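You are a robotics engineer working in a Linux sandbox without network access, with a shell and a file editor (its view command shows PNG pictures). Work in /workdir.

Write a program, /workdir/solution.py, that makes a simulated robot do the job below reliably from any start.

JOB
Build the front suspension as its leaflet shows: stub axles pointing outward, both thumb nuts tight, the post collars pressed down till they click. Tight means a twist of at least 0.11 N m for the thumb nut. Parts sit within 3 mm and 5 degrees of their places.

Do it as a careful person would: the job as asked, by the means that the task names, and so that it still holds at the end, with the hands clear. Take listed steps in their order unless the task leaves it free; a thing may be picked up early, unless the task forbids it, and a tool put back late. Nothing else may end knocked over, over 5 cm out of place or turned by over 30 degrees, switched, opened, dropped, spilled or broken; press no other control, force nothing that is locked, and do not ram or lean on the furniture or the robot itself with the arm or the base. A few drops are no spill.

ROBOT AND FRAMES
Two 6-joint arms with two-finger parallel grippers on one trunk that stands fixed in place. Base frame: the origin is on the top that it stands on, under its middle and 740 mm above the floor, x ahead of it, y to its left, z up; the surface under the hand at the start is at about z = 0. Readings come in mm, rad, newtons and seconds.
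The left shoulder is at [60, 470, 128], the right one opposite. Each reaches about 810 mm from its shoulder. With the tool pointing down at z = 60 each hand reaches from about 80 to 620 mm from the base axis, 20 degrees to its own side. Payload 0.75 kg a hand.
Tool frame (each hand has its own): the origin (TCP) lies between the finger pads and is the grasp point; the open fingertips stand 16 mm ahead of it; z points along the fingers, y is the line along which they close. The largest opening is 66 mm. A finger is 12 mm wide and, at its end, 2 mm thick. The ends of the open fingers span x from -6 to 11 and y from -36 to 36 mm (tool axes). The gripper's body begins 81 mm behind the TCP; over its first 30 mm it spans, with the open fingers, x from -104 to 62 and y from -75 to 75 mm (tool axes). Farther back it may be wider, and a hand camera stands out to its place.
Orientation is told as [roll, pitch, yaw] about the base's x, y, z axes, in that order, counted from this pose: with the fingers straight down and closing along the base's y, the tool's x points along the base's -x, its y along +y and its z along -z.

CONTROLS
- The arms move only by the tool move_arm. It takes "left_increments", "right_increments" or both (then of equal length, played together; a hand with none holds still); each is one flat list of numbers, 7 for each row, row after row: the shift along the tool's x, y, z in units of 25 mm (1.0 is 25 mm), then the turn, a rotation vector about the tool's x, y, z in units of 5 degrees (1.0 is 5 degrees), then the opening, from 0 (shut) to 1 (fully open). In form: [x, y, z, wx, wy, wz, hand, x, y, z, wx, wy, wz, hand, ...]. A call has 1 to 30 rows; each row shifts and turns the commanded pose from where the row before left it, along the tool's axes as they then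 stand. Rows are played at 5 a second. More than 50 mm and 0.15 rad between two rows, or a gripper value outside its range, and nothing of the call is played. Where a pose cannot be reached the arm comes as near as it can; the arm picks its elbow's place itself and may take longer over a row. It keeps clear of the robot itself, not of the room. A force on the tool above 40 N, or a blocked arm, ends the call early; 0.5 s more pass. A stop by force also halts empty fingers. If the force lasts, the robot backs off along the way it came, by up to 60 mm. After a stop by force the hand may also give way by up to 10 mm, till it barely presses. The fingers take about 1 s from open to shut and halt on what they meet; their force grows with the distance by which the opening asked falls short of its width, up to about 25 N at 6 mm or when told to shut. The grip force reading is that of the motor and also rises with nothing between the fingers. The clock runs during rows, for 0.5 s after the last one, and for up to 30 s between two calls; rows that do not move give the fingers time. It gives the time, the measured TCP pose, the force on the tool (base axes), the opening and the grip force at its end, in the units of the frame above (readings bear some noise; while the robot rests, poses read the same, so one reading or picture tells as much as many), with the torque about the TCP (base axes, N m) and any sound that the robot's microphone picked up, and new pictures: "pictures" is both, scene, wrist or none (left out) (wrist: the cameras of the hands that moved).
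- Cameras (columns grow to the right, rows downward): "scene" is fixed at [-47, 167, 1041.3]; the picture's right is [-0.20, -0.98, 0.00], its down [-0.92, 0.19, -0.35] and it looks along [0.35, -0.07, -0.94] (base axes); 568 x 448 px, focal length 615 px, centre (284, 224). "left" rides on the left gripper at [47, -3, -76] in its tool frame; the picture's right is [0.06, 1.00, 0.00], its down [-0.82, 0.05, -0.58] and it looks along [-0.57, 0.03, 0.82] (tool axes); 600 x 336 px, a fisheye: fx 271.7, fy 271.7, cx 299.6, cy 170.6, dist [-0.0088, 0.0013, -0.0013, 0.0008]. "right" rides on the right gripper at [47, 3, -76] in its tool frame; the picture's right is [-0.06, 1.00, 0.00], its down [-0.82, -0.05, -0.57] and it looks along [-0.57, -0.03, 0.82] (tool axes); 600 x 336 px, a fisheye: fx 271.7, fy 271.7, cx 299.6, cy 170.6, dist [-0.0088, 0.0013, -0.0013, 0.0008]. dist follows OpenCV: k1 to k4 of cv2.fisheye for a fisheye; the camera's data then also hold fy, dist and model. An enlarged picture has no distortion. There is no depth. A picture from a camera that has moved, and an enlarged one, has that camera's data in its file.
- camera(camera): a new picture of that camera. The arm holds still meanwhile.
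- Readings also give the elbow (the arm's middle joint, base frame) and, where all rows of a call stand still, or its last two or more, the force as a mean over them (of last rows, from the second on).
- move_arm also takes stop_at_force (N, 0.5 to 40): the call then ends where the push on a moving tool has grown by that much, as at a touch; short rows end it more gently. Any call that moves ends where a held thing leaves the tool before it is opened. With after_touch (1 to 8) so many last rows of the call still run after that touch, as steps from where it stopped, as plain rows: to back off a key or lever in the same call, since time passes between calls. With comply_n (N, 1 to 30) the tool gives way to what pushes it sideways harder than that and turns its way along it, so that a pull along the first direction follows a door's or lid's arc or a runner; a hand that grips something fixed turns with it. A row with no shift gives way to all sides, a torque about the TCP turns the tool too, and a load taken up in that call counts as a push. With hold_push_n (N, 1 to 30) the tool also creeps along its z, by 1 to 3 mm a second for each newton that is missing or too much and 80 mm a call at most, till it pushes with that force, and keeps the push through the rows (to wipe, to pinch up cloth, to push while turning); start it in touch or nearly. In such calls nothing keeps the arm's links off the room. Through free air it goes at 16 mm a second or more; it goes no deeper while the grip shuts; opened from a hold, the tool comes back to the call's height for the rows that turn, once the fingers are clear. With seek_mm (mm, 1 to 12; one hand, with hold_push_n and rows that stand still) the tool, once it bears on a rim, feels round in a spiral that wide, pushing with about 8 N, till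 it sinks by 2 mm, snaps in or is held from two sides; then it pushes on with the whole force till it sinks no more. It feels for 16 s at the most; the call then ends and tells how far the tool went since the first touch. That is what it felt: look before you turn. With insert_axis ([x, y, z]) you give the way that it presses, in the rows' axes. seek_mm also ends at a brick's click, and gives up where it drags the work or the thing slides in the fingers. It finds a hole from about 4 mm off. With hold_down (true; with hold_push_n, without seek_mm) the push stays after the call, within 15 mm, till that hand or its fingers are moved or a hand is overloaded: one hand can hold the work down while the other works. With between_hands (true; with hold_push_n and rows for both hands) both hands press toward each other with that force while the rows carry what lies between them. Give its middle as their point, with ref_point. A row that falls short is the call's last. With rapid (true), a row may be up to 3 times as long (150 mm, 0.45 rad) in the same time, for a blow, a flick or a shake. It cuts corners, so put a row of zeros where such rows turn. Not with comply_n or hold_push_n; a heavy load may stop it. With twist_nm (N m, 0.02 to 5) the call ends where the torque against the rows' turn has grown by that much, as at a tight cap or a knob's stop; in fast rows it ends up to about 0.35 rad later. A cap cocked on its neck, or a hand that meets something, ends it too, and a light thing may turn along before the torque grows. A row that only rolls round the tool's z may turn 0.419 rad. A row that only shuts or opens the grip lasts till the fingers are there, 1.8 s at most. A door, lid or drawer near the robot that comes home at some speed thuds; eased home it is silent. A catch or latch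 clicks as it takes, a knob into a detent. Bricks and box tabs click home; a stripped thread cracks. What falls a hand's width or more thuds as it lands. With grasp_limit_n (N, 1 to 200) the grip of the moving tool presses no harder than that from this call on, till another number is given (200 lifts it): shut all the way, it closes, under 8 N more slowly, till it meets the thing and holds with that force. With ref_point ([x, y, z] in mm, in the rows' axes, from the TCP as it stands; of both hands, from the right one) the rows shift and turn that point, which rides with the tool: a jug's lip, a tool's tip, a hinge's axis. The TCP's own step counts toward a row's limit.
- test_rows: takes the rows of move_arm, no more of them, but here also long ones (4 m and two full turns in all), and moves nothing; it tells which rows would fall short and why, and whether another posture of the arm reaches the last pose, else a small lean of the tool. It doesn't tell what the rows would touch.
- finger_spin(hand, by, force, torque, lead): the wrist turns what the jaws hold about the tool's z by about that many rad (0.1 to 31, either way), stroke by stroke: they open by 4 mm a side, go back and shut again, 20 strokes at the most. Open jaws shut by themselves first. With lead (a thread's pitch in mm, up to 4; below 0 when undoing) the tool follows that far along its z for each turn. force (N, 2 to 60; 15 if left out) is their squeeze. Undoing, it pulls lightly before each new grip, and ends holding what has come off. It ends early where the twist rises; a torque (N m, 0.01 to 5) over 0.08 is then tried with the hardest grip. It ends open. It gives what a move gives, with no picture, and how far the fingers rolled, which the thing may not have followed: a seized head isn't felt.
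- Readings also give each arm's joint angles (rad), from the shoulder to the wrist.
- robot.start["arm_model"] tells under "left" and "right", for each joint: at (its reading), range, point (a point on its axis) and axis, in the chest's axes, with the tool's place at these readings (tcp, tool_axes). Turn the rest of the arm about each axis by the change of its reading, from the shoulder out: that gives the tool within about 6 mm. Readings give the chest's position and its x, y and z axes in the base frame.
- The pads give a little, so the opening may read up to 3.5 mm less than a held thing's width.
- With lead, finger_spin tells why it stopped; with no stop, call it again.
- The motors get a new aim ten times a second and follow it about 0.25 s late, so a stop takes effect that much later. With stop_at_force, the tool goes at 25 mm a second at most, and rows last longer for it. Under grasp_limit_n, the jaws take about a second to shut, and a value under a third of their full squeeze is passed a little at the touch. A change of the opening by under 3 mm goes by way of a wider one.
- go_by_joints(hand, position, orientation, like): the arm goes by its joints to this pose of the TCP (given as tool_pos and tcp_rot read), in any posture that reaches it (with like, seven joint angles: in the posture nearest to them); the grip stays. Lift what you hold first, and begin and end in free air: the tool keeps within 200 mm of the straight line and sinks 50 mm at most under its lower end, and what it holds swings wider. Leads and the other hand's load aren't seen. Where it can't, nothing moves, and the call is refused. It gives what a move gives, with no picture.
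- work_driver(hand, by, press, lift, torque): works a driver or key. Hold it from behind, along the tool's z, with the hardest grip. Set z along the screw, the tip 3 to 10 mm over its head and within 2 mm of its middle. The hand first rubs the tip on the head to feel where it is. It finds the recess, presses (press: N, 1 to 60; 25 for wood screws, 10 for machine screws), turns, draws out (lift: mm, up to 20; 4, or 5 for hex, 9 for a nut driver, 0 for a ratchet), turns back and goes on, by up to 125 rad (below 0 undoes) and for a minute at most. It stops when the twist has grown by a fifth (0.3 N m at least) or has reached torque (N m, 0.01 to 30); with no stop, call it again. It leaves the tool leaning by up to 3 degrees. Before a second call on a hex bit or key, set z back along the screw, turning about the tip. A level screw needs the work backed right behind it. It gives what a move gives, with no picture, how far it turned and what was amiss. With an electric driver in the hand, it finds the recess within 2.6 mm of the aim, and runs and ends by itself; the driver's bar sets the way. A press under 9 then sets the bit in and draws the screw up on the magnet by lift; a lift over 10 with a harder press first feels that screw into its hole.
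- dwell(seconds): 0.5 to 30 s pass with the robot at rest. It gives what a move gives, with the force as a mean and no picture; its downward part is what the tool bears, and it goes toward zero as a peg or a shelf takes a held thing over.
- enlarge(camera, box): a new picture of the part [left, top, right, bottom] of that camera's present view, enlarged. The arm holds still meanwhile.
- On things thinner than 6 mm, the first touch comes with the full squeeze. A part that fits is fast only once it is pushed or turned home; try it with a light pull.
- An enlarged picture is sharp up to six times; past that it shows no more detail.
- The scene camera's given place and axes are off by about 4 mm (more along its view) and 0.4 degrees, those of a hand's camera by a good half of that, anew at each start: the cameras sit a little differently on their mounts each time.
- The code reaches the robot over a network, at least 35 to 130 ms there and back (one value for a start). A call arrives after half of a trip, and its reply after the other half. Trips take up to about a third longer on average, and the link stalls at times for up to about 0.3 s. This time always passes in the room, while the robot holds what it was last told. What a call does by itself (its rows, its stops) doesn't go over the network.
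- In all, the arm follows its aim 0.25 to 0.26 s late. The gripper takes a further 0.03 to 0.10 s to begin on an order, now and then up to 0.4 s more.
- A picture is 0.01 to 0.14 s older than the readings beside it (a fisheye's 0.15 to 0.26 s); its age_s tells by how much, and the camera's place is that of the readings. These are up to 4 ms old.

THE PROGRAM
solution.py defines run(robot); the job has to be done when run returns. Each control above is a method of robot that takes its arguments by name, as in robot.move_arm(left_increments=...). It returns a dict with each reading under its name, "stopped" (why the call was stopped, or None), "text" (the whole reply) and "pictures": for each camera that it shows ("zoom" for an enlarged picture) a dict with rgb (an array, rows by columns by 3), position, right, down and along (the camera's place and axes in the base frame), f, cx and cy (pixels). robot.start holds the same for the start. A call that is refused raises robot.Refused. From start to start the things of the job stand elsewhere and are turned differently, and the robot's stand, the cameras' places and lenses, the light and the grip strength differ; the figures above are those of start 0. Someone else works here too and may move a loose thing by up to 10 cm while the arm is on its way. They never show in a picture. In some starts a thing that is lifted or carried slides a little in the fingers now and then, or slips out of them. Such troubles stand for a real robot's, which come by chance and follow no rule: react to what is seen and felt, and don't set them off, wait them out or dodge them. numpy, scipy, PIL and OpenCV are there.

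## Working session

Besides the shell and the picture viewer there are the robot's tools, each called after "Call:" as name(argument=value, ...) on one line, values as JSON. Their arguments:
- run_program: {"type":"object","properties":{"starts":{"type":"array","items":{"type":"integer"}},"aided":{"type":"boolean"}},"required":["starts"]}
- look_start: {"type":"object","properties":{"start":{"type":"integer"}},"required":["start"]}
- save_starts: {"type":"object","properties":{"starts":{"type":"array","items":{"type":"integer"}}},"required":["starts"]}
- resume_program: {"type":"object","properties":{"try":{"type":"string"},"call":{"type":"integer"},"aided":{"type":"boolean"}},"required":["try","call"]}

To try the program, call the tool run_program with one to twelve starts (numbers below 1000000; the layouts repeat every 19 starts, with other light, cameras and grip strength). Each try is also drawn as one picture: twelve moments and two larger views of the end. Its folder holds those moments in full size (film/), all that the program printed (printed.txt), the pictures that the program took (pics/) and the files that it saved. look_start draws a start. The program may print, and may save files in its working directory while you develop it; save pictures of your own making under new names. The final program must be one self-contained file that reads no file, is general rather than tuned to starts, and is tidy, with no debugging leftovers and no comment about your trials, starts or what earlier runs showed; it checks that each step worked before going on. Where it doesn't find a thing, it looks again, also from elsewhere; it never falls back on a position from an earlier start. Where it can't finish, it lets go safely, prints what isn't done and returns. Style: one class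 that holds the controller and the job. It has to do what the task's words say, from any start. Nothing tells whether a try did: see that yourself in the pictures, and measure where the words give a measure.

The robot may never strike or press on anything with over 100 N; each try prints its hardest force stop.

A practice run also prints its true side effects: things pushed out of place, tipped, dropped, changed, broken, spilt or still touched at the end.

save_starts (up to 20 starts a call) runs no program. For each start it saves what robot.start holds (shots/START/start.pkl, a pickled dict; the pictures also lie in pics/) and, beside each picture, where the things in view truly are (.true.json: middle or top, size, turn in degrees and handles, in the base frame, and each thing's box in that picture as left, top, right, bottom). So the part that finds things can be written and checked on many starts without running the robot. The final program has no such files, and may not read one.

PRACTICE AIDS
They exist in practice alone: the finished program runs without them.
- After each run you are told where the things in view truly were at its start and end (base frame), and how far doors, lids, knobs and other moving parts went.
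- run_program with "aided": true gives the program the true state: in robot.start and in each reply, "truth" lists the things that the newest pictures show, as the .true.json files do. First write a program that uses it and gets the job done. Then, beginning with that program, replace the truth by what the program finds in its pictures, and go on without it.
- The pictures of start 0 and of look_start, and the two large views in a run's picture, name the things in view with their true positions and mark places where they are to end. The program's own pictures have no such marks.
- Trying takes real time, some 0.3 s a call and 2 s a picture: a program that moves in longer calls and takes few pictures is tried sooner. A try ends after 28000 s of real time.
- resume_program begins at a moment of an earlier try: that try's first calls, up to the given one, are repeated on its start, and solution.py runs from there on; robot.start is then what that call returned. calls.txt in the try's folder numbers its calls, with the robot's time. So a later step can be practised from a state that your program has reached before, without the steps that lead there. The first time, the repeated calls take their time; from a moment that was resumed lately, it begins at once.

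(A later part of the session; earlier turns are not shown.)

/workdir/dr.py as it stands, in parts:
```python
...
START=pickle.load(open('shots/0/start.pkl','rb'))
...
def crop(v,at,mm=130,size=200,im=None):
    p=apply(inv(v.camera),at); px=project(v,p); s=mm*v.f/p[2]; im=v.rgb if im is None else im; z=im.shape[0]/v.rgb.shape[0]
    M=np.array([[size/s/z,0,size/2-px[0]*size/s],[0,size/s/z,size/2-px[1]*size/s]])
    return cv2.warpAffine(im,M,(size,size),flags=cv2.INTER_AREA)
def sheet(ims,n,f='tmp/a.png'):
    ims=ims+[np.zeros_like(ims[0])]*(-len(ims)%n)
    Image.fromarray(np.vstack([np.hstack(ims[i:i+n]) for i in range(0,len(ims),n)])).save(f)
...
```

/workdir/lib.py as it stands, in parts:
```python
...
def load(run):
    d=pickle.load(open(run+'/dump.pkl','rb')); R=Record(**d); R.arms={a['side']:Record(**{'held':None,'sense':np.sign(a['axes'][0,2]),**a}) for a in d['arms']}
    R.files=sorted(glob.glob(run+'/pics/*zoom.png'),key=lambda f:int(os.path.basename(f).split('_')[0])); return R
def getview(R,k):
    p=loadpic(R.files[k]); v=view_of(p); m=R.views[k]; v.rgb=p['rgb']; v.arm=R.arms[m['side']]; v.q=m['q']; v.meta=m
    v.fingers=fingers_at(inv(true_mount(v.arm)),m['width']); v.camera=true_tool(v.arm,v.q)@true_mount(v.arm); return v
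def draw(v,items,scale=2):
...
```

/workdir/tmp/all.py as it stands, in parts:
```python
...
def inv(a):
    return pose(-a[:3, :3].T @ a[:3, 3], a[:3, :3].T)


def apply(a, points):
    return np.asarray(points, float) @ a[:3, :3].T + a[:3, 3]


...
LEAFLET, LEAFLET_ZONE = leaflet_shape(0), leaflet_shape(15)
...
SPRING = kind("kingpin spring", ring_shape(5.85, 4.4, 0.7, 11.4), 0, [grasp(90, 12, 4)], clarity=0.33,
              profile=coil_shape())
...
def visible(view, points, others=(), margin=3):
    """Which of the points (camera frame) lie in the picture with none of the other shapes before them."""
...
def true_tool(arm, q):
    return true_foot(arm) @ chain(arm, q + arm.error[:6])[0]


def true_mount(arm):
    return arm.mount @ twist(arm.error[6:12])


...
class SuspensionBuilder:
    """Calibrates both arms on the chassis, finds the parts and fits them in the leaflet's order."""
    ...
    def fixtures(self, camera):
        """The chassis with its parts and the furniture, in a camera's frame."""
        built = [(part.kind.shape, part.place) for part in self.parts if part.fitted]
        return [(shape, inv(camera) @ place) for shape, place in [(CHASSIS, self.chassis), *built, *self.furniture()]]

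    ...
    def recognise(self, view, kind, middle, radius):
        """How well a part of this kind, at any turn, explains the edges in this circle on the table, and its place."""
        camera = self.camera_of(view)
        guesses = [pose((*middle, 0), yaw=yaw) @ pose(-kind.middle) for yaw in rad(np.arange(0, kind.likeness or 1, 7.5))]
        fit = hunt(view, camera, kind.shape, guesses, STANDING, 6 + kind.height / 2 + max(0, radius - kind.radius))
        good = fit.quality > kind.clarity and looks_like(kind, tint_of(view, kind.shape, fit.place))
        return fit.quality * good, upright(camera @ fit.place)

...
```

Call:
run_program(starts=[88,89,90,91,92,93,94,95,96,97,98,99], aided=true)

```text
start 88: the program ran to its end; ended at 1047 s after 574 calls; force stops 0; side effects: none; picture: runs/032_start88/film.png
truly, at the start (base frame, mm): riser block middle [189.0, 200.0, 4.0], turned 78.0 degrees; lower wishbone middle [162.0, 340.0, 23.0], turned 136.0 degrees; left steering block middle [262.0, -137.0, 9.0], turned -90.0 degrees; kingpin spring middle [79.0, 53.0, 6.0], turned 128.0 degrees; upper wishbone middle [329.0, 237.0, 4.0], turned 110.0 degrees; riser block middle [409.0, -201.0, 4.0], turned -30.0 degrees; lower wishbone middle [62.0, -160.0, 23.0], turned -88.0 degrees; right steering block middle [204.0, -216.0, 9.0], turned 76.0 degrees; kingpin spring middle [208.0, -4.0, 6.0], turned -140.0 degrees; upper wishbone middle [280.0, -236.0, 4.0], turned -119.0 degrees; cross brace middle [535.0, -204.0, 4.0], turned -178.0 degrees; foam bumper middle [312.0, 365.0, 11.0], turned -67.0 degrees; bumper plate middle [369.0, -125.0, 4.0], turned 155.0 degrees; thumb nut middle [135.0, 45.0, 6.0], turned 78.0 degrees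; post collar middle [166.0, 80.0, 5.0], turned -66.0 degrees; thumb nut middle [98.0, -85.0, 6.0], turned -63.0 degrees
truly, at the end (base frame, mm): riser block middle [317.0, 84.0, 27.0], turned 90.0 degrees; lower wishbone middle [317.0, 113.0, 53.0], turned 90.0 degrees; left steering block middle [329.0, 150.0, 46.0], turned -90.0 degrees; kingpin spring middle [316.0, -22.0, 58.0], turned -19.0 degrees; upper wishbone middle [329.0, 237.0, 4.0], turned 110.0 degrees; riser block middle [317.0, 36.0, 27.0], turned -90.0 degrees; lower wishbone middle [317.0, 7.0, 53.0], turned -90.0 degrees; right steering block middle [328.0, -30.0, 46.0], turned -91.0 degrees; kingpin spring middle [317.0, 143.0, 58.0], turned 88.0 degrees; upper wishbone middle [280.0, -236.0, 4.0], turned -119.0 degrees; cross brace middle [535.0, -204.0, 4.0], turned -178.0 degrees; foam bumper middle [312.0, 365.0, 11.0], turned -67.0 degrees; bumper plate middle [369.0, -125.0, 4.0], turned 155.0 degrees; thumb nut middle [135.0, 45.0, 6.0], turned 78.0 degrees; post collar middle [166.0, 80.0, 5.0], turned -66.0 degrees; thumb nut middle [98.0, -85.0, 6.0], turned -63.0 degrees
END test over
[]
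wall 2174 cpu 336

start 89: the program ran to its end; ended at 1276 s after 671 calls; force stops 0; side effects: none; picture: runs/032_start89/film.png
truly, at the start (base frame, mm): riser block middle [273.0, 318.0, 4.0], turned 12.0 degrees; lower wishbone middle [326.0, -152.0, 23.0], turned -18.0 degrees; left steering block middle [429.0, 349.0, 9.0], turned -105.0 degrees; upper wishbone middle [390.0, 206.0, 4.0], turned 73.0 degrees; riser block middle [446.0, -73.0, 4.0], turned 177.0 degrees; lower wishbone middle [233.0, -228.0, 23.0], turned -89.0 degrees; right steering block middle [415.0, -168.0, 9.0], turned -166.0 degrees; kingpin spring middle [371.0, -89.0, 6.0], turned 20.0 degrees; upper wishbone middle [298.0, -260.0, 4.0], turned -93.0 degrees; cross brace middle [222.0, -350.0, 4.0], turned 93.0 degrees; foam bumper middle [87.0, 274.0, 11.0], turned 74.0 degrees; bumper plate middle [412.0, -302.0, 4.0], turned -148.0 degrees; thumb nut middle [291.0, 258.0, 6.0], turned 22.0 degrees; post collar middle [216.0, 96.0, 5.0], turned 29.0 degrees; thumb nut middle [175.0, -20.0, 6.0], turned 95.0 degrees; post collar middle [253.0, 129.0, 5.0], turned -85.0 degrees
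truly, at the end (base frame, mm): riser block middle [367.0, -14.0, 27.0], turned 90.0 degrees; lower wishbone middle [367.0, 63.0, 53.0], turned 90.0 degrees; left steering block middle [324.0, 105.0, 19.0], turned -36.0 degrees; kingpin spring middle [325.0, 85.0, 6.0], turned 49.0 degrees; upper wishbone middle [409.0, 303.0, 4.0], turned 180.0 degrees; riser block middle [367.0, 34.0, 27.0], turned 90.0 degrees; lower wishbone middle [367.0, -43.0, 53.0], turned -90.0 degrees; right steering block middle [380.0, -80.0, 46.0], turned -90.0 degrees; kingpin spring middle [367.0, -73.0, 58.0], turned 87.0 degrees; upper wishbone middle [367.0, 63.0, 67.0], turned 90.0 degrees; cross brace middle [222.0, -350.0, 4.0], turned 93.0 degrees; foam bumper middle [87.0, 274.0, 11.0], turned 74.0 degrees; bumper plate middle [412.0, -302.0, 4.0], turned -148.0 degrees; thumb nut middle [291.0, 258.0, 6.0], turned 22.0 degrees; post collar middle [216.0, 96.0, 5.0], turned 29.0 degrees; thumb nut middle [175.0, -20.0, 6.0], turned 95.0 degrees
END test over
['the left steering block may not point outward']
wall 2343 cpu 336

start 90: the program ran to its end; ended at 3251 s after 1265 calls; force stops 0; side effects: none; picture: runs/032_start90/film.png
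truly, at the start (base frame, mm): riser block middle [309.0, 135.0, 4.0], turned -15.0 degrees; lower wishbone middle [276.0, 348.0, 23.0], turned 47.0 degrees; left steering block middle [463.0, 186.0, 9.0], turned 27.0 degrees; kingpin spring middle [477.0, -17.0, 6.0], turned -178.0 degrees; upper wishbone middle [377.0, 346.0, 4.0], turned 108.0 degrees; riser block middle [285.0, 252.0, 4.0], turned 112.0 degrees; lower wishbone middle [165.0, -204.0, 23.0], turned 124.0 degrees; right steering block middle [391.0, -262.0, 9.0], turned 121.0 degrees; kingpin spring middle [298.0, 45.0, 6.0], turned 166.0 degrees; upper wishbone middle [462.0, -117.0, 4.0], turned -94.0 degrees; cross brace middle [114.0, 3.0, 4.0], turned -2.0 degrees; foam bumper middle [581.0, 367.0, 11.0], turned -21.0 degrees; bumper plate middle [352.0, -78.0, 4.0], turned 166.0 degrees; thumb nut middle [336.0, 239.0, 6.0], turned -64.0 degrees; post collar middle [275.0, -3.0, 5.0], turned -80.0 degrees; thumb nut middle [262.0, -78.0, 6.0], turned -62.0 degrees
truly, at the end (base frame, mm): lower wishbone middle [417.0, 113.0, 53.0], turned 90.0 degrees; left steering block middle [429.0, 151.0, 46.0], turned -89.0 degrees; upper wishbone middle [377.0, 346.0, 4.0], turned 108.0 degrees; lower wishbone middle [417.0, 7.0, 53.0], turned -90.0 degrees; right steering block middle [430.0, -26.0, 46.0], turned -73.0 degrees; kingpin spring middle [417.0, 143.0, 58.0], turned -13.0 degrees; upper wishbone middle [462.0, -117.0, 4.0], turned -94.0 degrees; cross brace middle [114.0, 3.0, 4.0], turned -2.0 degrees; foam bumper middle [581.0, 367.0, 11.0], turned -21.0 degrees; bumper plate middle [352.0, -78.0, 4.0], turned 166.0 degrees; thumb nut middle [336.0, 239.0, 6.0], turned -64.0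 degrees; post collar middle [275.0, -3.0, 5.0], turned -80.0 degrees; thumb nut middle [262.0, -78.0, 6.0], turned -62.0 degrees; post collar middle [244.0, 112.0, 5.0], turned 123.0 degrees; scrap tray middle [374.0, -410.0, 13.0], turned -84.0 degrees; axle thumb nut middle [377.0, -570.0, 122.0], turned -90.0 degrees
END the kingpin spring was not found
[]
wall 4778 cpu 1195

start 91: the program ran to its end; ended at 1479 s after 757 calls; force stops 0; side effects: none; picture: runs/032_start91/film.png
truly, at the start (base frame, mm): riser block middle [341.0, 380.0, 4.0], turned 157.0 degrees; lower wishbone middle [132.0, 115.0, 23.0], turned 82.0 degrees; left steering block middle [349.0, 164.0, 9.0], turned -59.0 degrees; kingpin spring middle [465.0, 95.0, 6.0], turned 78.0 degrees; upper wishbone middle [228.0, 170.0, 4.0], turned 116.0 degrees; riser block middle [260.0, 0.0, 4.0], turned -10.0 degrees; lower wishbone middle [467.0, -262.0, 23.0], turned -35.0 degrees; right steering block middle [436.0, -91.0, 9.0], turned -58.0 degrees; kingpin spring middle [283.0, 96.0, 6.0], turned -22.0 degrees; upper wishbone middle [252.0, -288.0, 4.0], turned -114.0 degrees; cross brace middle [246.0, -178.0, 4.0], turned -54.0 degrees; foam bumper middle [493.0, 319.0, 11.0], turned 135.0 degrees; bumper plate middle [102.0, -88.0, 4.0], turned -50.0 degrees; thumb nut middle [211.0, 103.0, 6.0], turned -95.0 degrees; post collar middle [246.0, -54.0, 5.0], turned -96.0 degrees; thumb nut middle [194.0, -99.0, 6.0], turned -116.0 degrees
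truly, at the end (base frame, mm): riser block middle [367.0, -14.0, 27.0], turned 90.0 degrees; lower wishbone middle [367.0, 63.0, 53.0], turned 90.0 degrees; left steering block middle [379.0, 100.0, 46.0], turned -88.0 degrees; upper wishbone middle [367.0, 63.0, 69.0], turned 90.0 degrees; riser block middle [367.0, 34.0, 27.0], turned 92.0 degrees; lower wishbone middle [367.0, -43.0, 53.0], turned -90.0 degrees; right steering block middle [379.0, -80.0, 46.0], turned -90.0 degrees; kingpin spring middle [367.0, 92.0, 58.0], turned -153.0 degrees; upper wishbone middle [367.0, -43.0, 69.0], turned -90.0 degrees; cross brace middle [383.0, 10.0, 78.0], turned -90.0 degrees; foam bumper middle [493.0, 319.0, 11.0], turned 135.0 degrees; bumper plate middle [102.0, -88.0, 4.0], turned -50.0 degrees; thumb nut middle [211.0, 103.0, 6.0], turned -95.0 degrees; post collar middle [246.0, -54.0, 5.0], turned -96.0 degrees; thumb nut middle [194.0, -99.0, 6.0], turned -116.0 degrees; post collar middle [310.0, -128.0, 5.0], turned -116.0 degrees
END test over
['the right steering block may not point outward']
wall 2527 cpu 334

start 92: the program ran to its end; ended at 1387 s after 677 calls; force stops 0; side effects: none; picture: runs/032_start92/film.png
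truly, at the start (base frame, mm): riser block middle [206.0, 287.0, 4.0], turned -76.0 degrees; lower wishbone middle [1.0, 191.0, 23.0], turned -138.0 degrees; left steering block middle [230.0, 382.0, 9.0], turned -46.0 degrees; kingpin spring middle [357.0, 27.0, 6.0], turned 178.0 degrees; upper wishbone middle [118.0, 224.0, 4.0], turned 56.0 degrees; riser block middle [197.0, -184.0, 4.0], turned 3.0 degrees; lower wishbone middle [111.0, -167.0, 23.0], turned 139.0 degrees; right steering block middle [422.0, -262.0, 9.0], turned 113.0 degrees; kingpin spring middle [301.0, -81.0, 6.0], turned -81.0 degrees; upper wishbone middle [257.0, -282.0, 4.0], turned -80.0 degrees; cross brace middle [299.0, -157.0, 4.0], turned 109.0 degrees; foam bumper middle [256.0, 193.0, 11.0], turned -95.0 degrees; bumper plate middle [362.0, -135.0, 4.0], turned 104.0 degrees; thumb nut middle [67.0, 31.0, 6.0], turned -64.0 degrees; post collar middle [165.0, 95.0, 5.0], turned -70.0 degrees; thumb nut middle [99.0, -76.0, 6.0], turned -41.0 degrees
truly, at the end (base frame, mm): riser block middle [267.0, -14.0, 27.0], turned -90.0 degrees; lower wishbone middle [267.0, -43.0, 53.0], turned -90.0 degrees; left steering block middle [279.0, 100.0, 46.0], turned -90.0 degrees; kingpin spring middle [268.0, 92.0, 57.0], turned 174.0 degrees; upper wishbone middle [267.0, 63.0, 69.0], turned 90.0 degrees; riser block middle [267.0, 34.0, 27.0], turned -90.0 degrees; lower wishbone middle [267.0, 63.0, 53.0], turned 90.0 degrees; right steering block middle [279.0, -80.0, 46.0], turned -88.0 degrees; kingpin spring middle [267.0, -73.0, 58.0], turned -30.0 degrees; upper wishbone middle [267.0, -43.0, 69.0], turned -90.0 degrees; cross brace middle [283.0, 10.0, 78.0], turned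 90.0 degrees; foam bumper middle [257.0, 195.0, 11.0], turned -93.0 degrees; bumper plate middle [364.0, -135.0, 4.0], turned 102.0 degrees; thumb nut middle [67.0, 31.0, 6.0], turned -64.0 degrees; post collar middle [165.0, 95.0, 5.0], turned -70.0 degrees; thumb nut middle [99.0, -76.0, 6.0], turned -41.0 degrees
END test over
[]
wall 2381 cpu 327

start 93: the program ran to its end; ended at 2413 s after 1011 calls; force stops 0; side effects: none; picture: runs/032_start93/film.png
truly, at the start (base frame, mm): riser block middle [292.0, -101.0, 4.0], turned -30.0 degrees; lower wishbone middle [302.0, 179.0, 23.0], turned 18.0 degrees; left steering block middle [160.0, 298.0, 9.0], turned 106.0 degrees; kingpin spring middle [255.0, 103.0, 6.0], turned 5.0 degrees; upper wishbone middle [377.0, 322.0, 4.0], turned 100.0 degrees; riser block middle [142.0, -146.0, 4.0], turned 89.0 degrees; lower wishbone middle [174.0, -289.0, 23.0], turned -175.0 degrees; right steering block middle [396.0, -131.0, 9.0], turned -83.0 degrees; kingpin spring middle [548.0, -241.0, 6.0], turned -148.0 degrees; upper wishbone middle [387.0, -246.0, 4.0], turned -114.0 degrees; cross brace middle [264.0, -182.0, 4.0], turned 162.0 degrees; foam bumper middle [475.0, 402.0, 11.0], turned -60.0 degrees; bumper plate middle [475.0, -343.0, 4.0], turned 43.0 degrees; thumb nut middle [151.0, 34.0, 6.0], turned 158.0 degrees; post collar middle [187.0, 92.0, 5.0], turned -68.0 degrees; thumb nut middle [343.0, -131.0, 6.0], turned -61.0 degrees
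truly, at the end (base frame, mm): riser block middle [367.0, 34.0, 27.0], turned 90.0 degrees; lower wishbone middle [367.0, 63.0, 53.0], turned 90.0 degrees; left steering block middle [378.0, 100.0, 46.0], turned -89.0 degrees; kingpin spring middle [366.0, 92.0, 58.0], turned -122.0 degrees; upper wishbone middle [377.0, 322.0, 4.0], turned 100.0 degrees; riser block middle [367.0, -14.0, 27.0], turned 91.0 degrees; lower wishbone middle [367.0, -43.0, 53.0], turned -90.0 degrees; right steering block middle [378.0, -80.0, 46.0], turned -90.0 degrees; kingpin spring middle [548.0, -241.0, 6.0], turned -148.0 degrees; upper wishbone middle [387.0, -246.0, 4.0], turned -114.0 degrees; cross brace middle [264.0, -182.0, 4.0], turned 162.0 degrees; foam bumper middle [475.0, 402.0, 11.0], turned -60.0 degrees; bumper plate middle [475.0, -343.0, 4.0], turned 43.0 degrees; thumb nut middle [151.0, 34.0, 6.0], turned 158.0 degrees; post collar middle [187.0, 92.0, 5.0], turned -68.0 degrees; thumb nut middle [343.0, -131.0, 6.0], turned -61.0 degrees
END the kingpin spring was not found
[]
wall 3653 cpu 863

start 94: the program ran to its end; ended at 1992 s after 994 calls; force stops 0; side effects: none; picture: runs/032_start94/film.png
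truly, at the start (base frame, mm): riser block middle [149.0, 304.0, 4.0], turned 66.0 degrees; lower wishbone middle [4.0, 314.0, 23.0], turned 177.0 degrees; left steering block middle [317.0, 369.0, 9.0], turned 132.0 degrees; kingpin spring middle [304.0, 208.0, 6.0], turned 109.0 degrees; upper wishbone middle [199.0, 232.0, 4.0], turned 99.0 degrees; riser block middle [354.0, -142.0, 4.0], turned -158.0 degrees; lower wishbone middle [146.0, -264.0, 23.0], turned 21.0 degrees; right steering block middle [225.0, 130.0, 9.0], turned -119.0 degrees; kingpin spring middle [158.0, -80.0, 6.0], turned -37.0 degrees; upper wishbone middle [293.0, -128.0, 4.0], turned -102.0 degrees; cross brace middle [51.0, -155.0, 4.0], turned -157.0 degrees; foam bumper middle [426.0, 329.0, 11.0], turned -101.0 degrees; bumper plate middle [361.0, -17.0, 4.0], turned 89.0 degrees; thumb nut middle [144.0, 211.0, 6.0], turned 86.0 degrees; post collar middle [93.0, 60.0, 5.0], turned 169.0 degrees; thumb nut middle [164.0, -146.0, 6.0], turned -138.0 degrees
truly, at the end (base frame, mm): riser block middle [267.0, -14.0, 27.0], turned 90.0 degrees; lower wishbone middle [267.0, -43.0, 53.0], turned -90.0 degrees; left steering block middle [279.0, 99.0, 47.0], turned -95.0 degrees; kingpin spring middle [267.0, 92.0, 59.0], turned -68.0 degrees; upper wishbone middle [267.0, 63.0, 70.0], turned 90.0 degrees; riser block middle [267.0, 34.0, 27.0], turned 90.0 degrees; lower wishbone middle [267.0, 63.0, 53.0], turned 90.0 degrees; right steering block middle [279.0, -80.0, 47.0], turned -90.0 degrees; kingpin spring middle [267.0, -73.0, 59.0], turned 8.0 degrees; upper wishbone middle [267.0, -43.0, 70.0], turned -90.0 degrees; cross brace middle [283.0, 10.0, 78.0], turned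 -90.0 degrees; foam bumper middle [390.0, 126.0, 23.0], turned -90.0 degrees; bumper plate middle [363.0, -16.0, 4.0], turned 94.0 degrees; thumb nut middle [283.0, 34.0, 87.0], turned 63.0 degrees; post collar middle [93.0, 60.0, 5.0], turned 169.0 degrees; thumb nut middle [283.0, -14.0, 87.0], turned 122.0 degrees
END the foam bumper lies where or how it cannot be picked
[]
wall 3291 cpu 406

start 95: the program ran to its end; ended at 1424 s after 650 calls; force stops 0; side effects: none; picture: runs/032_start95/film.png
truly, at the start (base frame, mm): riser block middle [455.0, -25.0, 4.0], turned -156.0 degrees; lower wishbone middle [97.0, 193.0, 23.0], turned -140.0 degrees; left steering block middle [449.0, 202.0, 9.0], turned -7.0 degrees; kingpin spring middle [272.0, 158.0, 6.0], turned 146.0 degrees; upper wishbone middle [241.0, 309.0, 4.0], turned 114.0 degrees; riser block middle [167.0, 46.0, 4.0], turned 73.0 degrees; lower wishbone middle [147.0, -146.0, 23.0], turned 80.0 degrees; right steering block middle [376.0, 252.0, 9.0], turned -177.0 degrees; kingpin spring middle [225.0, -118.0, 6.0], turned 126.0 degrees; upper wishbone middle [301.0, -81.0, 4.0], turned -94.0 degrees; cross brace middle [382.0, -6.0, 4.0], turned 152.0 degrees; foam bumper middle [364.0, 453.0, 11.0], turned -143.0 degrees; bumper plate middle [447.0, -138.0, 4.0], turned 63.0 degrees; thumb nut middle [311.0, 254.0, 6.0], turned 179.0 degrees; post collar middle [233.0, 127.0, 5.0], turned 0.0 degrees; thumb nut middle [213.0, -5.0, 6.0], turned -18.0 degrees
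truly, at the end (base frame, mm): riser block middle [367.0, 134.0, 27.0], turned 90.0 degrees; lower wishbone middle [367.0, 163.0, 53.0], turned 90.0 degrees; left steering block middle [379.0, 200.0, 46.0], turned -90.0 degrees; kingpin spring middle [367.0, 192.0, 58.0], turned 38.0 degrees; upper wishbone middle [331.0, 205.0, 7.0], turned 85.0 degrees; riser block middle [367.0, 86.0, 27.0], turned 90.0 degrees; lower wishbone middle [367.0, 57.0, 53.0], turned -90.0 degrees; right steering block middle [379.0, 20.0, 46.0], turned -91.0 degrees; kingpin spring middle [366.0, 28.0, 58.0], turned 167.0 degrees; upper wishbone middle [301.0, -81.0, 4.0], turned -94.0 degrees; cross brace middle [365.0, -146.0, 4.0], turned 179.0 degrees; foam bumper middle [364.0, 453.0, 11.0], turned -143.0 degrees; bumper plate middle [447.0, -138.0, 4.0], turned 63.0 degrees; thumb nut middle [311.0, 254.0, 6.0], turned 179.0 degrees; post collar middle [233.0, 127.0, 5.0], turned 0.0 degrees; thumb nut middle [213.0, -5.0, 6.0], turned -18.0 degrees
END the upper wishbone lies where or how it cannot be picked
[]
wall 2412 cpu 398

start 96: the program ran to its end; ended at 926 s after 426 calls; force stops 0; side effects: none; picture: runs/032_start96/film.png
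truly, at the start (base frame, mm): riser block middle [461.0, 72.0, 4.0], turned -92.0 degrees; lower wishbone middle [383.0, 167.0, 23.0], turned -116.0 degrees; left steering block middle [174.0, 99.0, 9.0], turned 27.0 degrees; kingpin spring middle [350.0, 356.0, 6.0], turned -80.0 degrees; upper wishbone middle [269.0, 225.0, 4.0], turned 73.0 degrees; riser block middle [165.0, 20.0, 4.0], turned 65.0 degrees; lower wishbone middle [90.0, -141.0, 23.0], turned -38.0 degrees; right steering block middle [368.0, -159.0, 9.0], turned -44.0 degrees; kingpin spring middle [279.0, -68.0, 6.0], turned 45.0 degrees; upper wishbone middle [217.0, -172.0, 4.0], turned -117.0 degrees; cross brace middle [396.0, -327.0, 4.0], turned -57.0 degrees; foam bumper middle [531.0, 319.0, 11.0], turned 16.0 degrees; bumper plate middle [457.0, -60.0, 4.0], turned -65.0 degrees; thumb nut middle [226.0, 39.0, 6.0], turned -109.0 degrees; post collar middle [278.0, 136.0, 5.0], turned -107.0 degrees; thumb nut middle [180.0, -94.0, 6.0], turned -98.0 degrees
truly, at the end (base frame, mm): riser block middle [367.0, -14.0, 27.0], turned -90.0 degrees; lower wishbone middle [367.0, 63.0, 53.0], turned 90.0 degrees; left steering block middle [174.0, 99.0, 9.0], turned 27.0 degrees; kingpin spring middle [350.0, 356.0, 6.0], turned -80.0 degrees; upper wishbone middle [269.0, 225.0, 4.0], turned 73.0 degrees; riser block middle [367.0, 34.0, 27.0], turned 90.0 degrees; lower wishbone middle [367.0, -43.0, 53.0], turned -90.0 degrees; right steering block middle [368.0, -159.0, 9.0], turned -44.0 degrees; kingpin spring middle [279.0, -68.0, 6.0], turned 45.0 degrees; upper wishbone middle [216.0, -175.0, 4.0], turned -114.0 degrees; cross brace middle [396.0, -327.0, 4.0], turned -57.0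 degrees; foam bumper middle [531.0, 319.0, 11.0], turned 16.0 degrees; bumper plate middle [457.0, -60.0, 4.0], turned -65.0 degrees; thumb nut middle [226.0, 39.0, 6.0], turned -109.0 degrees; post collar middle [278.0, 136.0, 5.0], turned -107.0 degrees; thumb nut middle [180.0, -94.0, 6.0], turned -98.0 degrees
END test over
[]
wall 1780 cpu 290

start 97: the program ran to its end; ended at 785 s after 399 calls; force stops 0; side effects: none; picture: runs/032_start97/film.png
truly, at the start (base frame, mm): riser block middle [266.0, 117.0, 4.0], turned 97.0 degrees; lower wishbone middle [355.0, 218.0, 23.0], turned 158.0 degrees; left steering block middle [166.0, 111.0, 9.0], turned 115.0 degrees; kingpin spring middle [236.0, 205.0, 6.0], turned 102.0 degrees; upper wishbone middle [316.0, 359.0, 4.0], turned 63.0 degrees; riser block middle [164.0, -37.0, 4.0], turned -20.0 degrees; lower wishbone middle [136.0, -125.0, 23.0], turned 99.0 degrees; right steering block middle [419.0, -73.0, 9.0], turned 110.0 degrees; kingpin spring middle [265.0, 16.0, 6.0], turned -48.0 degrees; upper wishbone middle [343.0, -164.0, 4.0], turned -94.0 degrees; cross brace middle [454.0, -209.0, 4.0], turned 86.0 degrees; foam bumper middle [441.0, 272.0, 11.0], turned -82.0 degrees; bumper plate middle [306.0, -37.0, 4.0], turned 12.0 degrees; thumb nut middle [211.0, 260.0, 6.0], turned -87.0 degrees; post collar middle [222.0, 44.0, 5.0], turned -105.0 degrees; thumb nut middle [182.0, 41.0, 6.0], turned -27.0 degrees
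truly, at the end (base frame, mm): riser block middle [367.0, 134.0, 27.0], turned 91.0 degrees; lower wishbone middle [367.0, 163.0, 53.0], turned 90.0 degrees; left steering block middle [380.0, 200.0, 46.0], turned -90.0 degrees; kingpin spring middle [236.0, 205.0, 6.0], turned 102.0 degrees; upper wishbone middle [316.0, 359.0, 4.0], turned 63.0 degrees; riser block middle [367.0, 86.0, 27.0], turned 90.0 degrees; lower wishbone middle [367.0, 57.0, 53.0], turned -91.0 degrees; right steering block middle [419.0, -73.0, 9.0], turned 110.0 degrees; kingpin spring middle [265.0, 16.0, 6.0], turned -48.0 degrees; upper wishbone middle [343.0, -164.0, 4.0], turned -94.0 degrees; cross brace middle [454.0, -209.0, 4.0], turned 86.0 degrees; foam bumper middle [441.0, 272.0, 11.0], turned -82.0 degrees; bumper plate middle [306.0, -41.0, 4.0], turned 2.0 degrees; thumb nut middle [211.0, 260.0, 6.0], turned -87.0 degrees; post collar middle [222.0, 44.0, 5.0], turned -105.0 degrees; thumb nut middle [182.0, 41.0, 6.0], turned -27.0 degrees
END test over
[]
wall 1588 cpu 283

start 98: the program ran to its end; ended at 919 s after 419 calls; force stops 0; side effects: none; picture: runs/032_start98/film.png
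truly, at the start (base frame, mm): riser block middle [71.0, 107.0, 4.0], turned -134.0 degrees; lower wishbone middle [190.0, 304.0, 23.0], turned 120.0 degrees; left steering block middle [211.0, 170.0, 9.0], turned 136.0 degrees; kingpin spring middle [157.0, -76.0, 6.0], turned 51.0 degrees; upper wishbone middle [309.0, 198.0, 4.0], turned 107.0 degrees; riser block middle [84.0, -50.0, 4.0], turned 19.0 degrees; lower wishbone middle [75.0, -149.0, 23.0], turned 34.0 degrees; right steering block middle [260.0, -275.0, 9.0], turned -74.0 degrees; kingpin spring middle [390.0, 121.0, 6.0], turned -22.0 degrees; upper wishbone middle [348.0, -251.0, 4.0], turned -69.0 degrees; cross brace middle [387.0, -87.0, 4.0], turned 75.0 degrees; foam bumper middle [490.0, 351.0, 11.0], turned 145.0 degrees; bumper plate middle [273.0, -105.0, 4.0], turned -35.0 degrees; thumb nut middle [213.0, 25.0, 6.0], turned 5.0 degrees; post collar middle [207.0, -91.0, 5.0], turned -90.0 degrees; thumb nut middle [190.0, -156.0, 6.0], turned -121.0 degrees
truly, at the end (base frame, mm): riser block middle [317.0, -13.0, 27.0], turned 90.0 degrees; lower wishbone middle [317.0, 63.0, 53.0], turned 90.0 degrees; left steering block middle [329.0, 100.0, 46.0], turned -90.0 degrees; kingpin spring middle [157.0, -76.0, 6.0], turned 51.0 degrees; upper wishbone middle [310.0, 200.0, 4.0], turned 105.0 degrees; riser block middle [317.0, 34.0, 27.0], turned 90.0 degrees; lower wishbone middle [317.0, -43.0, 53.0], turned -90.0 degrees; right steering block middle [329.0, -80.0, 46.0], turned -91.0 degrees; kingpin spring middle [390.0, 121.0, 6.0], turned -22.0 degrees; upper wishbone middle [348.0, -251.0, 4.0], turned -69.0 degrees; cross brace middle [387.0, -87.0, 4.0], turned 75.0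 degrees; foam bumper middle [490.0, 351.0, 11.0], turned 145.0 degrees; bumper plate middle [273.0, -104.0, 4.0], turned -34.0 degrees; thumb nut middle [213.0, 25.0, 6.0], turned 5.0 degrees; post collar middle [204.0, -91.0, 5.0], turned -87.0 degrees; thumb nut middle [190.0, -156.0, 6.0], turned -121.0 degrees
END test over
[]
wall 1991 cpu 371

start 99: the program ran to its end; ended at 1415 s after 701 calls; force stops 0; side effects: none; picture: runs/032_start99/film.png
truly, at the start (base frame, mm): riser block middle [274.0, 192.0, 4.0], turned 109.0 degrees; lower wishbone middle [38.0, 244.0, 23.0], turned -89.0 degrees; left steering block middle [104.0, 210.0, 9.0], turned -127.0 degrees; kingpin spring middle [334.0, -107.0, 6.0], turned 98.0 degrees; upper wishbone middle [296.0, 363.0, 4.0], turned 58.0 degrees; riser block middle [194.0, -6.0, 4.0], turned 18.0 degrees; lower wishbone middle [269.0, -89.0, 23.0], turned -106.0 degrees; right steering block middle [388.0, -80.0, 9.0], turned 131.0 degrees; kingpin spring middle [424.0, -279.0, 6.0], turned 172.0 degrees; upper wishbone middle [236.0, -209.0, 4.0], turned -68.0 degrees; cross brace middle [360.0, -179.0, 4.0], turned -76.0 degrees; foam bumper middle [463.0, 381.0, 11.0], turned -100.0 degrees; bumper plate middle [412.0, -198.0, 4.0], turned 90.0 degrees; thumb nut middle [281.0, 279.0, 6.0], turned 8.0 degrees; post collar middle [201.0, 90.0, 5.0], turned 74.0 degrees; thumb nut middle [95.0, -99.0, 6.0], turned -19.0 degrees
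truly, at the end (base frame, mm): riser block middle [317.0, 84.0, 27.0], turned 90.0 degrees; lower wishbone middle [317.0, 7.0, 53.0], turned -90.0 degrees; left steering block middle [330.0, 150.0, 46.0], turned -90.0 degrees; kingpin spring middle [315.0, 69.0, 29.0], turned -65.0 degrees; upper wishbone middle [296.0, 363.0, 4.0], turned 58.0 degrees; riser block middle [317.0, 36.0, 27.0], turned 90.0 degrees; lower wishbone middle [317.0, 113.0, 53.0], turned 90.0 degrees; right steering block middle [329.0, -30.0, 46.0], turned -91.0 degrees; kingpin spring middle [317.0, 143.0, 58.0], turned 41.0 degrees; upper wishbone middle [236.0, -209.0, 4.0], turned -68.0 degrees; cross brace middle [360.0, -179.0, 4.0], turned -76.0 degrees; foam bumper middle [463.0, 381.0, 11.0], turned -100.0 degrees; bumper plate middle [412.0, -198.0, 4.0], turned 90.0 degrees; thumb nut middle [281.0, 279.0, 6.0], turned 8.0 degrees; post collar middle [215.0, 87.0, 5.0], turned 143.0 degrees; thumb nut middle [95.0, -99.0, 6.0], turned -19.0 degrees
END test over
[]
wall 2520 cpu 398
```

```bash
cd /workdir; python sm.py runs/032_* | sed 's/LOST(\([a-z ]*\) was dropped)//g'
```

```text
== runs/032_start88
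srv154 | 154 riblge | 206 riblge | 254 lowi> LOST(lower wishbone is not where it was) srv274 lowi>g lowige | 355 lowige | 408 lest>g lestg DROP  loc1 loc1 loc2 lestgeeee | 607 ristg *thud DROP  loc3 loc2 ristgeeeeeeee | 823 kispge | 876 kispg *thud DROP  loc14 loc14 loc14 kispgee | 1023 END test over
== runs/032_start89
srv147 | 147 CLR kisp>g ribl>g riblge | 275 riblge | 328 lowi>g lowige | 431 lowige | 484 lestge | 531 ristg *thud DROP  loc4 loc4 loc4 ristgee | 663 kisp>g kispg *thud DROP  locNone locNone loc85 R(left 7.1 10.8 34 10)g loc6 loc6 loc6 kispge | 915 kispge | 971 upwig DROP  loc9 R(left 5.3 46.0 17 12)g loc0 upwi>g upwigee | 1227 END test over
== runs/032_start90
srv153 | 153 CLR kisp>g riblge | 241 CLR kisp> riblgeeeee | 350 CLR kisp>g lowige | 426 lowi>g lowige | 513 lestge | 569 ristge | 623 kispg DROP  loc4 loc4 loc4 R(left 3.1 11.7 4 0)g loc8 loc8 loc8 kispge | 830 kispg *thud DROP  locNone locNone locNone locNone locNone locNone locNone locNone locNone locNone locNone locNone locNone locNone locNone srv1158 R(right 6.7 11.7 45 0)g R(failed [451.18 -25.62 17.8 ]) locNone locNone locNone locNone locNone locNone locNone locNone locNone locNone locNone locNone srv1675'kingpin spring' locNone locNone locNone locNone locNone locNone locNone locNone locNone locNone locNone locNone locNone locNone locNone locNone locNone locNone loc75 loc75 loc75 R(right 4.8 11.7 30 0)g R(failed [ 356.84 -389.91 18.89]) locNone locNone locNone locNone locNone locNone loc98 loc98 loc101 R(right 5.3 11.7 31 19)g R(failed [ 346.71 -399.89 18.63]) locNone locNone locNone loc103 loc103 loc103 R(right 5.0 11.7 30 2)g R(failed [ 340.36 -386.77 20.92]) locNone locNone locNone locNone locNone locNone locNone locNone locNone locNone locNone locNone locNone locNone locNone srv2829'kingpin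 spring' locNone locNone locNone locNone locNone locNone locNone locNone locNone locNone locNone locNone locNone locNone locNone locNone locNone locNone locNone locNone locNone locNone locNone locNone locNone locNone locNone locNone locNone locNone locNone locNone locNone END the kingpin spring was not found
== runs/032_start91
srv172 | 172 riblge | 226 riblgee | 285 lowige | 331 lowige | 374 lestgee | 432 ristgeeeeeee | 542 kispge | 595 kisp>g kispg *thud DROP  loc9 loc17 loc17 kispge | 753 upwig DROP  loc5 R(left 4.8 10.4 2 4)g R(failed [314.87 95.48 20.74]) loc5 R(left 4.8 10.4 1 5)g R(failed [315.47 99.38 19.41]) loc5 R(left 4.8 10.4 0 5)g R(failed [315.87 95.98 21.53]) loc7 R(left 8.6 16.0 45 12)g STOP(left) R(failed [329.98 82.11 44.6 ]) loc8 R(left 8.7 16.0 45 11)g loc1 upwige | 1252 upwige | 1296 crbrg *thud DROP  loc0 R(right 4.6 16.0 0 0)g loc0 crbrge | 1455 END test over
== runs/032_start92
srv197 | 197 CLR kisp>g riblge | 278 riblge | 329 lowige | 376 lowige | 424 lestge | 469 ristge | 524 kispge | 581 kispge | 634 upwig DROP  loc0 R(left 3.9 10.7 0 0)g R(failed [205.61 114.2 16.31]) loc1 R(left 4.6 10.4 1 0)g R(failed [206.24 117.88 16.57]) loc1 R(left 3.9 10.7 1 0)g R(failed [227.09 119.95 16.92]) loc1 upwigee | 983 upwig DROP  loc16 R(right 5.1 14.0 5 1)g loc2 upwige | 1194 crbrg STOP(left) LOST(cross brace slipped out of the hand) loc3 crbrg *thud DROP  loc3 crbrge | 1347 END test over
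== runs/032_start93
srv606'kingpin spring' | 606 riblge | 660 riblge | 706 lowige | 757 lowige | 811 lestge | 858 ristge | 903 kispge | 954 srv1453'kingpin spring' locNone locNone locNone locNone locNone locNone locNone locNone locNone locNone locNone locNone locNone locNone srv1964'kingpin spring' locNone locNone locNone locNone locNone locNone locNone locNone locNone locNone locNone locNone locNone locNone locNone locNone locNone locNone locNone locNone locNone locNone locNone locNone locNone locNone locNone locNone locNone locNone locNone locNone locNone END the kingpin spring was not found
== runs/032_start94
srv220 | 220 CLR upwi>g riblge | 294 riblge | 342 lowige | 389 lowi>g lowigee | 482 lestge | 531 ristge | 574 kispge | 634 kispge | 681 upwige | 727 upwige | 767 crbrg DROP  loc7 R(right 4.3 16.0 3 6)g loc3 crbrge | 932 thnug DROP  locNone locNone locNone locNone locNone locNone locNone locNone locNone loc85 loc85 loc85 R(right 7.0 16.0 15 25)g loc178 R(right 19.2 16.0 30 103)g loc79 loc89 loc89 R(right 7.3 16.0 46 14)g loc4 thnuge tlsssssssssSTTT | 1588 thnuge trsssssssssSwTTT | 1822 fobug DROP  locNone locNone locNone locNone locNone locNone loc48 R(None) END the foam bumper lies where or how it cannot be picked
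== runs/032_start95
srv184 | 184 CLR crbr>g riblg *thud DROP  loc3 riblgee | 362 riblge | 409 lowige | 464 lowi>g lowige | 549 lestg DROP  loc2 lestge | 678 ristge | 725 kispge | 770 kispge | 826 upwig DROP  loc10 R(left 5.1 10.4 10 2)g R(failed [313.81 206.96 19.42]) loc11 R(left 5.6 10.4 11 2)g R(failed [320.68 186.68 24.21]) loc8 R(left 4.8 10.4 8 2)g R(failed [326.48 188.93 20.21]) loc7 R(left 4.3 10.4 6 2)g R(failed [325.13 211.95 16.24]) loc8 R(left 4.9 10.4 8 1)g R(failed [319.32 211.86 16.75]) loc10 R(left 5.3 10.4 18 2)g R(failed [314.46 209.25 19.31]) loc5 R(left 4.9 10.4 4 4)g R(failed [323.87 214.6 19.41]) loc5 R(left 4.8 10.4 2 4)g R(failed [321.58 209.89 21.33]) END the upper wishbone lies where or how it cannot be picked
== runs/032_start96
srv138 | 138 riblg DROP  loc11 R(left 5.1 14.0 18 6)g loc4 riblge | 315 riblg *thud DROP  loc81 R(left 6.6 46.0 47 6)g loc2 riblgeeeeee | 553 lowig *thud DROP  loc0 lowige | 673 lowig *thud DROP  loc90 R(right 6.8 14.0 33 15)g loc0 lowige | 915 END test over
== runs/032_start97
srv138 | 138 riblgee | 206 ribl LOST(riser block is not where it was) srv223 riblg DROP  loc94 R(right 11.0 46.0 15 26)g loc2 riblge | 437 lowig *thud DROP  loc1 lowige | 556 lowi>g lowige | 642 lestg DROP  loc3 loc3 loc3 lestge | 772 END test over
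== runs/032_start98
srv184 | 184 riblge | 234 riblge | 294 lowig *thud DROP  loc1 lowige | 434 lowig *thud DROP  loc9 R(left 2.8 46.0 0 9)g loc0 lowige | 689 lestge | 740 ristg *thud DROP  loc2 loc2 loc2 rist LOST(right steering block is not where it was) srv842 ristge | 891 END test over
== runs/032_start99
srv155 | 155 riblge | 202 riblge | 246 lowige | 295 lowi>g lowig DROP  loc0 lowige | 455 lestg *thud DROP  loc1 lestge | 569 ristge | 622 kispg kisp kispg *thud DROP  locNone locNone locNone loc3 loc3 loc3 kisp LOST(kingpin spring is not where it was) srv1306'kingpin spring' kisp>g kispge | 1395 END test over
```

```bash
cd /workdir; head -12 runs/032_start93/log.txt | cut -c1-200; cat > tmp/q.py <<'E'
import sys; sys.path.insert(0,'/workdir')
from dr import *
R=load('runs/032_start93'); at=np.array([548,-241,6.]); ims=[]
for k,m in enumerate(R.views[:75]):
    if m['tag']!='survey': continue
    arm=R.arms[m['side']]; cam=true_tool(arm,m['q'])@true_mount(arm); p=apply(inv(cam),at); px=m['f']*p[:2]/p[2]+m['centre']
    v=getview(R,k)
    if (px>0).all() and (px<v.size).all():
        B=SuspensionBuilder(Record(start=START)); B.arms=list(R.arms.values()); B.chassis=R.chassis; B.leaflets=[(LEAFLET if s else LEAFLET_ZONE,p) for s,p in R.leaf]
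        others=v.fingers+B.fixtures(cam)
        print(k,px.round(),round(p[2]),[bool(visible(v,p[None],[o])[0]) for o in others], [ (round(q,2)) for q,_ in [B.recognise(v,SPRING,at[:2],6)]])
        im=crop(v,at,mm=140,size=260); cv2.putText(im,str(k),(2,14),0,0.5,(0,255,0),1); ims.append(im)
sheet(ims,4); print(R.leaf)
E
python tmp/q.py; grep -h "spring middle" -o runs/*/printed.txt | head -1; for s in 17 36 55 74; do ls -d runs/*_start$s 2>/dev/null; done
```

```text
  54  11 c27 v7 leaflet 0.74 214.44 [-16.5  -54.93   0.     0.03  -0.01   0.95]
 103  15 c49 v14 leaflet 0.75 200.60 [-0.71 -0.68  0.   -0.08 -0.02  0.34]
 606 213 c260 v78 surveyed; missing ['kingpin spring']
 606 213 c260 v78 left off [ 0.47 -0.01  0.23 -2.92  2.35  3.44] cam [ 0.39 -1.63 -0.95] [-0.2   0.27  0.16] foot [-0.15 -1.05  0.6 ] [ 0.22 -0.1 ]
 606 213 c260 v78 right off [ 0.05  0.12 -0.14  0.73  1.06  2.54] cam [-1.09 -1.55  6.52] [-0.14 -0.08 -0.03] foot [ 0.15  1.05 -1.81] [ 0.29 -0.07]
 606 213 c260 v78 chassis [361.6  13.2] 0.44
 606 213 c260 v78 resid [0.2  0.2  0.12 0.07 0.12 0.09] max 0.49
 606 213 c260 v78 SAVED
 606 216 c260 v78 plan riser block [287.47 -98.37   0.  ] left 2.01 16.00 None
 617 217 c263 v79 inspect riser block 0.63 [ 0.29 -0.9  -0.58] [ 0.52 -0.1  -0.3   0.02  0.09  0.02]
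 626 217 c269 v79 grasp 13.50 [-0.28  0.16  0.53  0.01 -0.11  0.38] 19.70
 629 217 c272 v80 grip riser block 0.65 224.82 [ 0.15  0.07  0.34 -0.31 -0.06 -0.  ] 13.50 0.65 0.65
16 [ 87. 456.] 401 [True, False, True, True, True, True, False, True] [0.0]
21 [410. 476.] 405 [True, True, True, True, True, True, False, True] [np.float64(0.46)]
42 [385. 471.] 337 [True, True, True, True, True, True, False, True] [np.float64(0.53)]
58 [571. 591.] 415 [False, True, True, True, True, True, False, True] [0.0]
62 [393. 452.] 320 [True, True, True, True, True, True, False, True] [np.float64(0.44)]
65 [ 82. 585.] 364 [True, True, True, True, True, True, False, True] [np.float64(0.65)]
72 [554. 363.] 293 [False, True, True, True, True, True, False, True] [0.0]
[(True, array([[  1.  ,  -0.02,   0.  , 478.99],
       [  0.02,   1.  ,   0.  , -38.15],
       [  0.  ,   0.  ,   1.  ,   0.  ],
       [  0.  ,   0.  ,   0.  ,   1.  ]])), (True, array([[   1.  ,   -0.01,    0.  ,  490.88],
       [   0.01,    1.  ,    0.  , -622.49],
       [   0.  ,    0.  ,    1.  ,    0.  ],
       [   0.  ,    0.  ,    0.  ,    1.  ]]))]
runs/013_start36
runs/014_start36
runs/028_start36
runs/022_start55
runs/023_start55
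runs/024_start55
runs/028_start55
runs/029_start74
```

View /workdir/tmp/a.png

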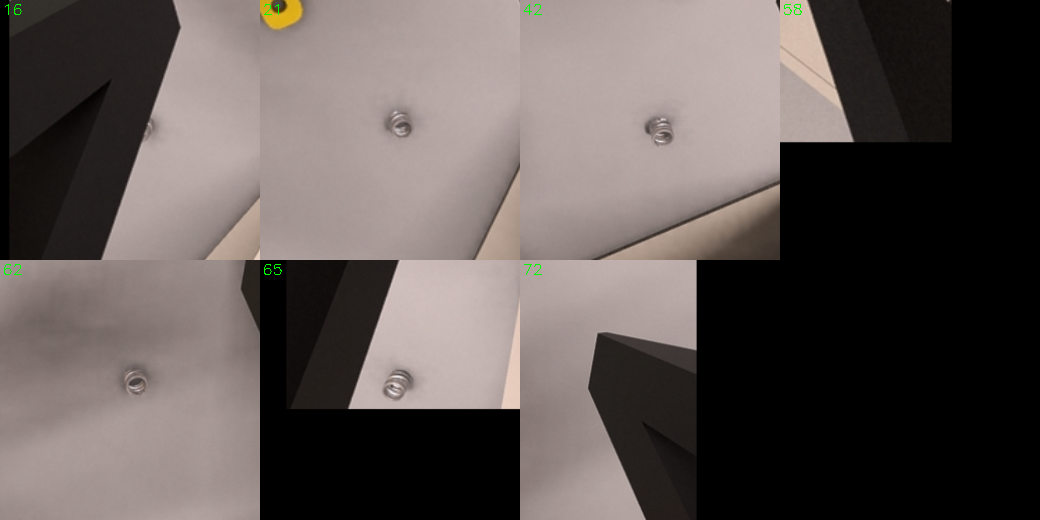

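```bash
cd /workdir; for f in runs/029_*/log.txt runs/03[12]_*/log.txt; do s=${f#*start}; s=${s%/*}; echo "$((s%19)) $s" $(grep " leaflet " $f | sed 's/.*leaflet//; s/[][]//g' | awk '{printf "| %s %d %d %d %.1f ", $1,$2,$3,$4,$8}'); done | sort -n; cat > tmp/q.py <<'E'
import sys; sys.path.insert(0,'/workdir')
from dr import *
R=load('runs/032_start93'); ims=[]
for k in (7,42):
    v=getview(R,k); ims.append(cv2.resize(draw(v,[(LEAFLET,inv(v.camera)@R.leaf[0][1],v.fingers)],1),(520,520)))
ims.append(cv2.resize(np.array(Image.open(sorted(glob.glob('runs/032_start93/film/*'))[0]).convert('RGB')),(520,520)))
sheet(ims,3)
E
python tmp/q.py
```

```text
0 76 | 0.80 200 9 26 -1.0 | 0.99 206 3 8 0.8
0 95 | 0.80 184 8 26 -1.0 | 0.98 208 3 8 0.7
1 77 | 0.98 262 11 -17 0.3 | 0.98 215 -10 7 -0.6
1 96 | 0.98 257 11 -18 0.3 | 0.99 216 -10 6 -0.6
2 59 | 0.84 186 7 9 -2.5 | 0.79 206 -5 -1 -0.0
2 78 | 0.83 183 8 9 -2.4 | 0.81 207 -5 0 0.0
2 97 | 0.82 185 8 8 -2.3 | 0.80 206 -5 -1 0.0
3 60 | 0.88 232 -3 -53 -2.8 | 0.97 212 -1 0 0.3
3 79 | 0.87 237 -3 -53 -2.9 | 0.76 211 -1 -1 0.2
3 98 | 0.87 229 -4 -53 -2.9 | 0.82 209 -1 0 0.3
4 80 | 0.82 193 3 5 -0.2 | 0.98 211 4 10 0.9
4 99 | 0.80 200 2 5 -0.4 | 0.99 211 4 10 0.8
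5 62 | 0.72 164 -5 25 -0.5 | 0.77 210 -4 -1 0.0
5 81 | 0.69 176 -6 25 -0.4 | 0.78 212 -4 -1 -0.0
6 63 | 0.98 283 2 -5 0.9 | 0.99 227 -4 7 -0.0
6 82 | 0.98 263 1 -5 0.9 | 0.99 218 -5 6 -0.1
7 83 | 0.99 279 2 3 0.5 | 0.94 210 -8 -1 -0.3
8 65 | 0.71 200 0 21 4.3 | 0.79 212 -6 -2 -0.2
8 84 | 0.69 211 -1 21 4.3 | 0.99 217 -6 7 -0.2
9 66 | 0.81 277 0 0 1.3 | 0.78 193 -2 -1 0.2
9 85 | 0.77 272 1 -1 1.3 | 0.75 189 -1 -1 0.2
10 67 | 0.99 270 2 2 0.0 | 0.99 216 -3 7 0.1
10 86 | 0.99 268 2 2 -0.0 | 0.99 217 -4 7 0.1
11 87 | 0.86 171 6 3 0.1 | 0.85 207 0 0 0.3
12 88 | 0.69 187 14 9 -1.1 | 0.99 214 -3 8 0.1
13 70 | 0.98 259 8 -26 -0.3 | 0.99 211 -7 8 -0.3
13 89 | 0.97 254 8 -26 -0.3 | 0.81 207 -7 -1 -0.2
14 90 | 0.98 226 -4 -25 1.8 | 0.99 213 -11 6 -0.6
15 72 | 0.88 286 4 0 0.3 | 0.94 210 -9 -1 -0.5
15 91 | 0.89 283 3 0 0.2 | 0.98 216 -9 6 -0.5
16 73 | 0.72 228 6 3 0.4 | 0.96 209 0 0 0.2
16 92 | 0.81 263 6 3 0.3 | 0.80 187 -1 0 0.3
17 74 | 0.76 144 -19 39 -0.2 | 0.93 212 -1 0 0.3
17 93 | 0.74 214 -16 -54 0.9 | 0.75 200 0 0 0.3
18 75 | 0.72 241 7 0 -0.6 | 0.99 213 -12 6 -0.7
18 94 | 0.82 269 6 0 -0.8 | 0.99 215 -12 6 -0.7
```

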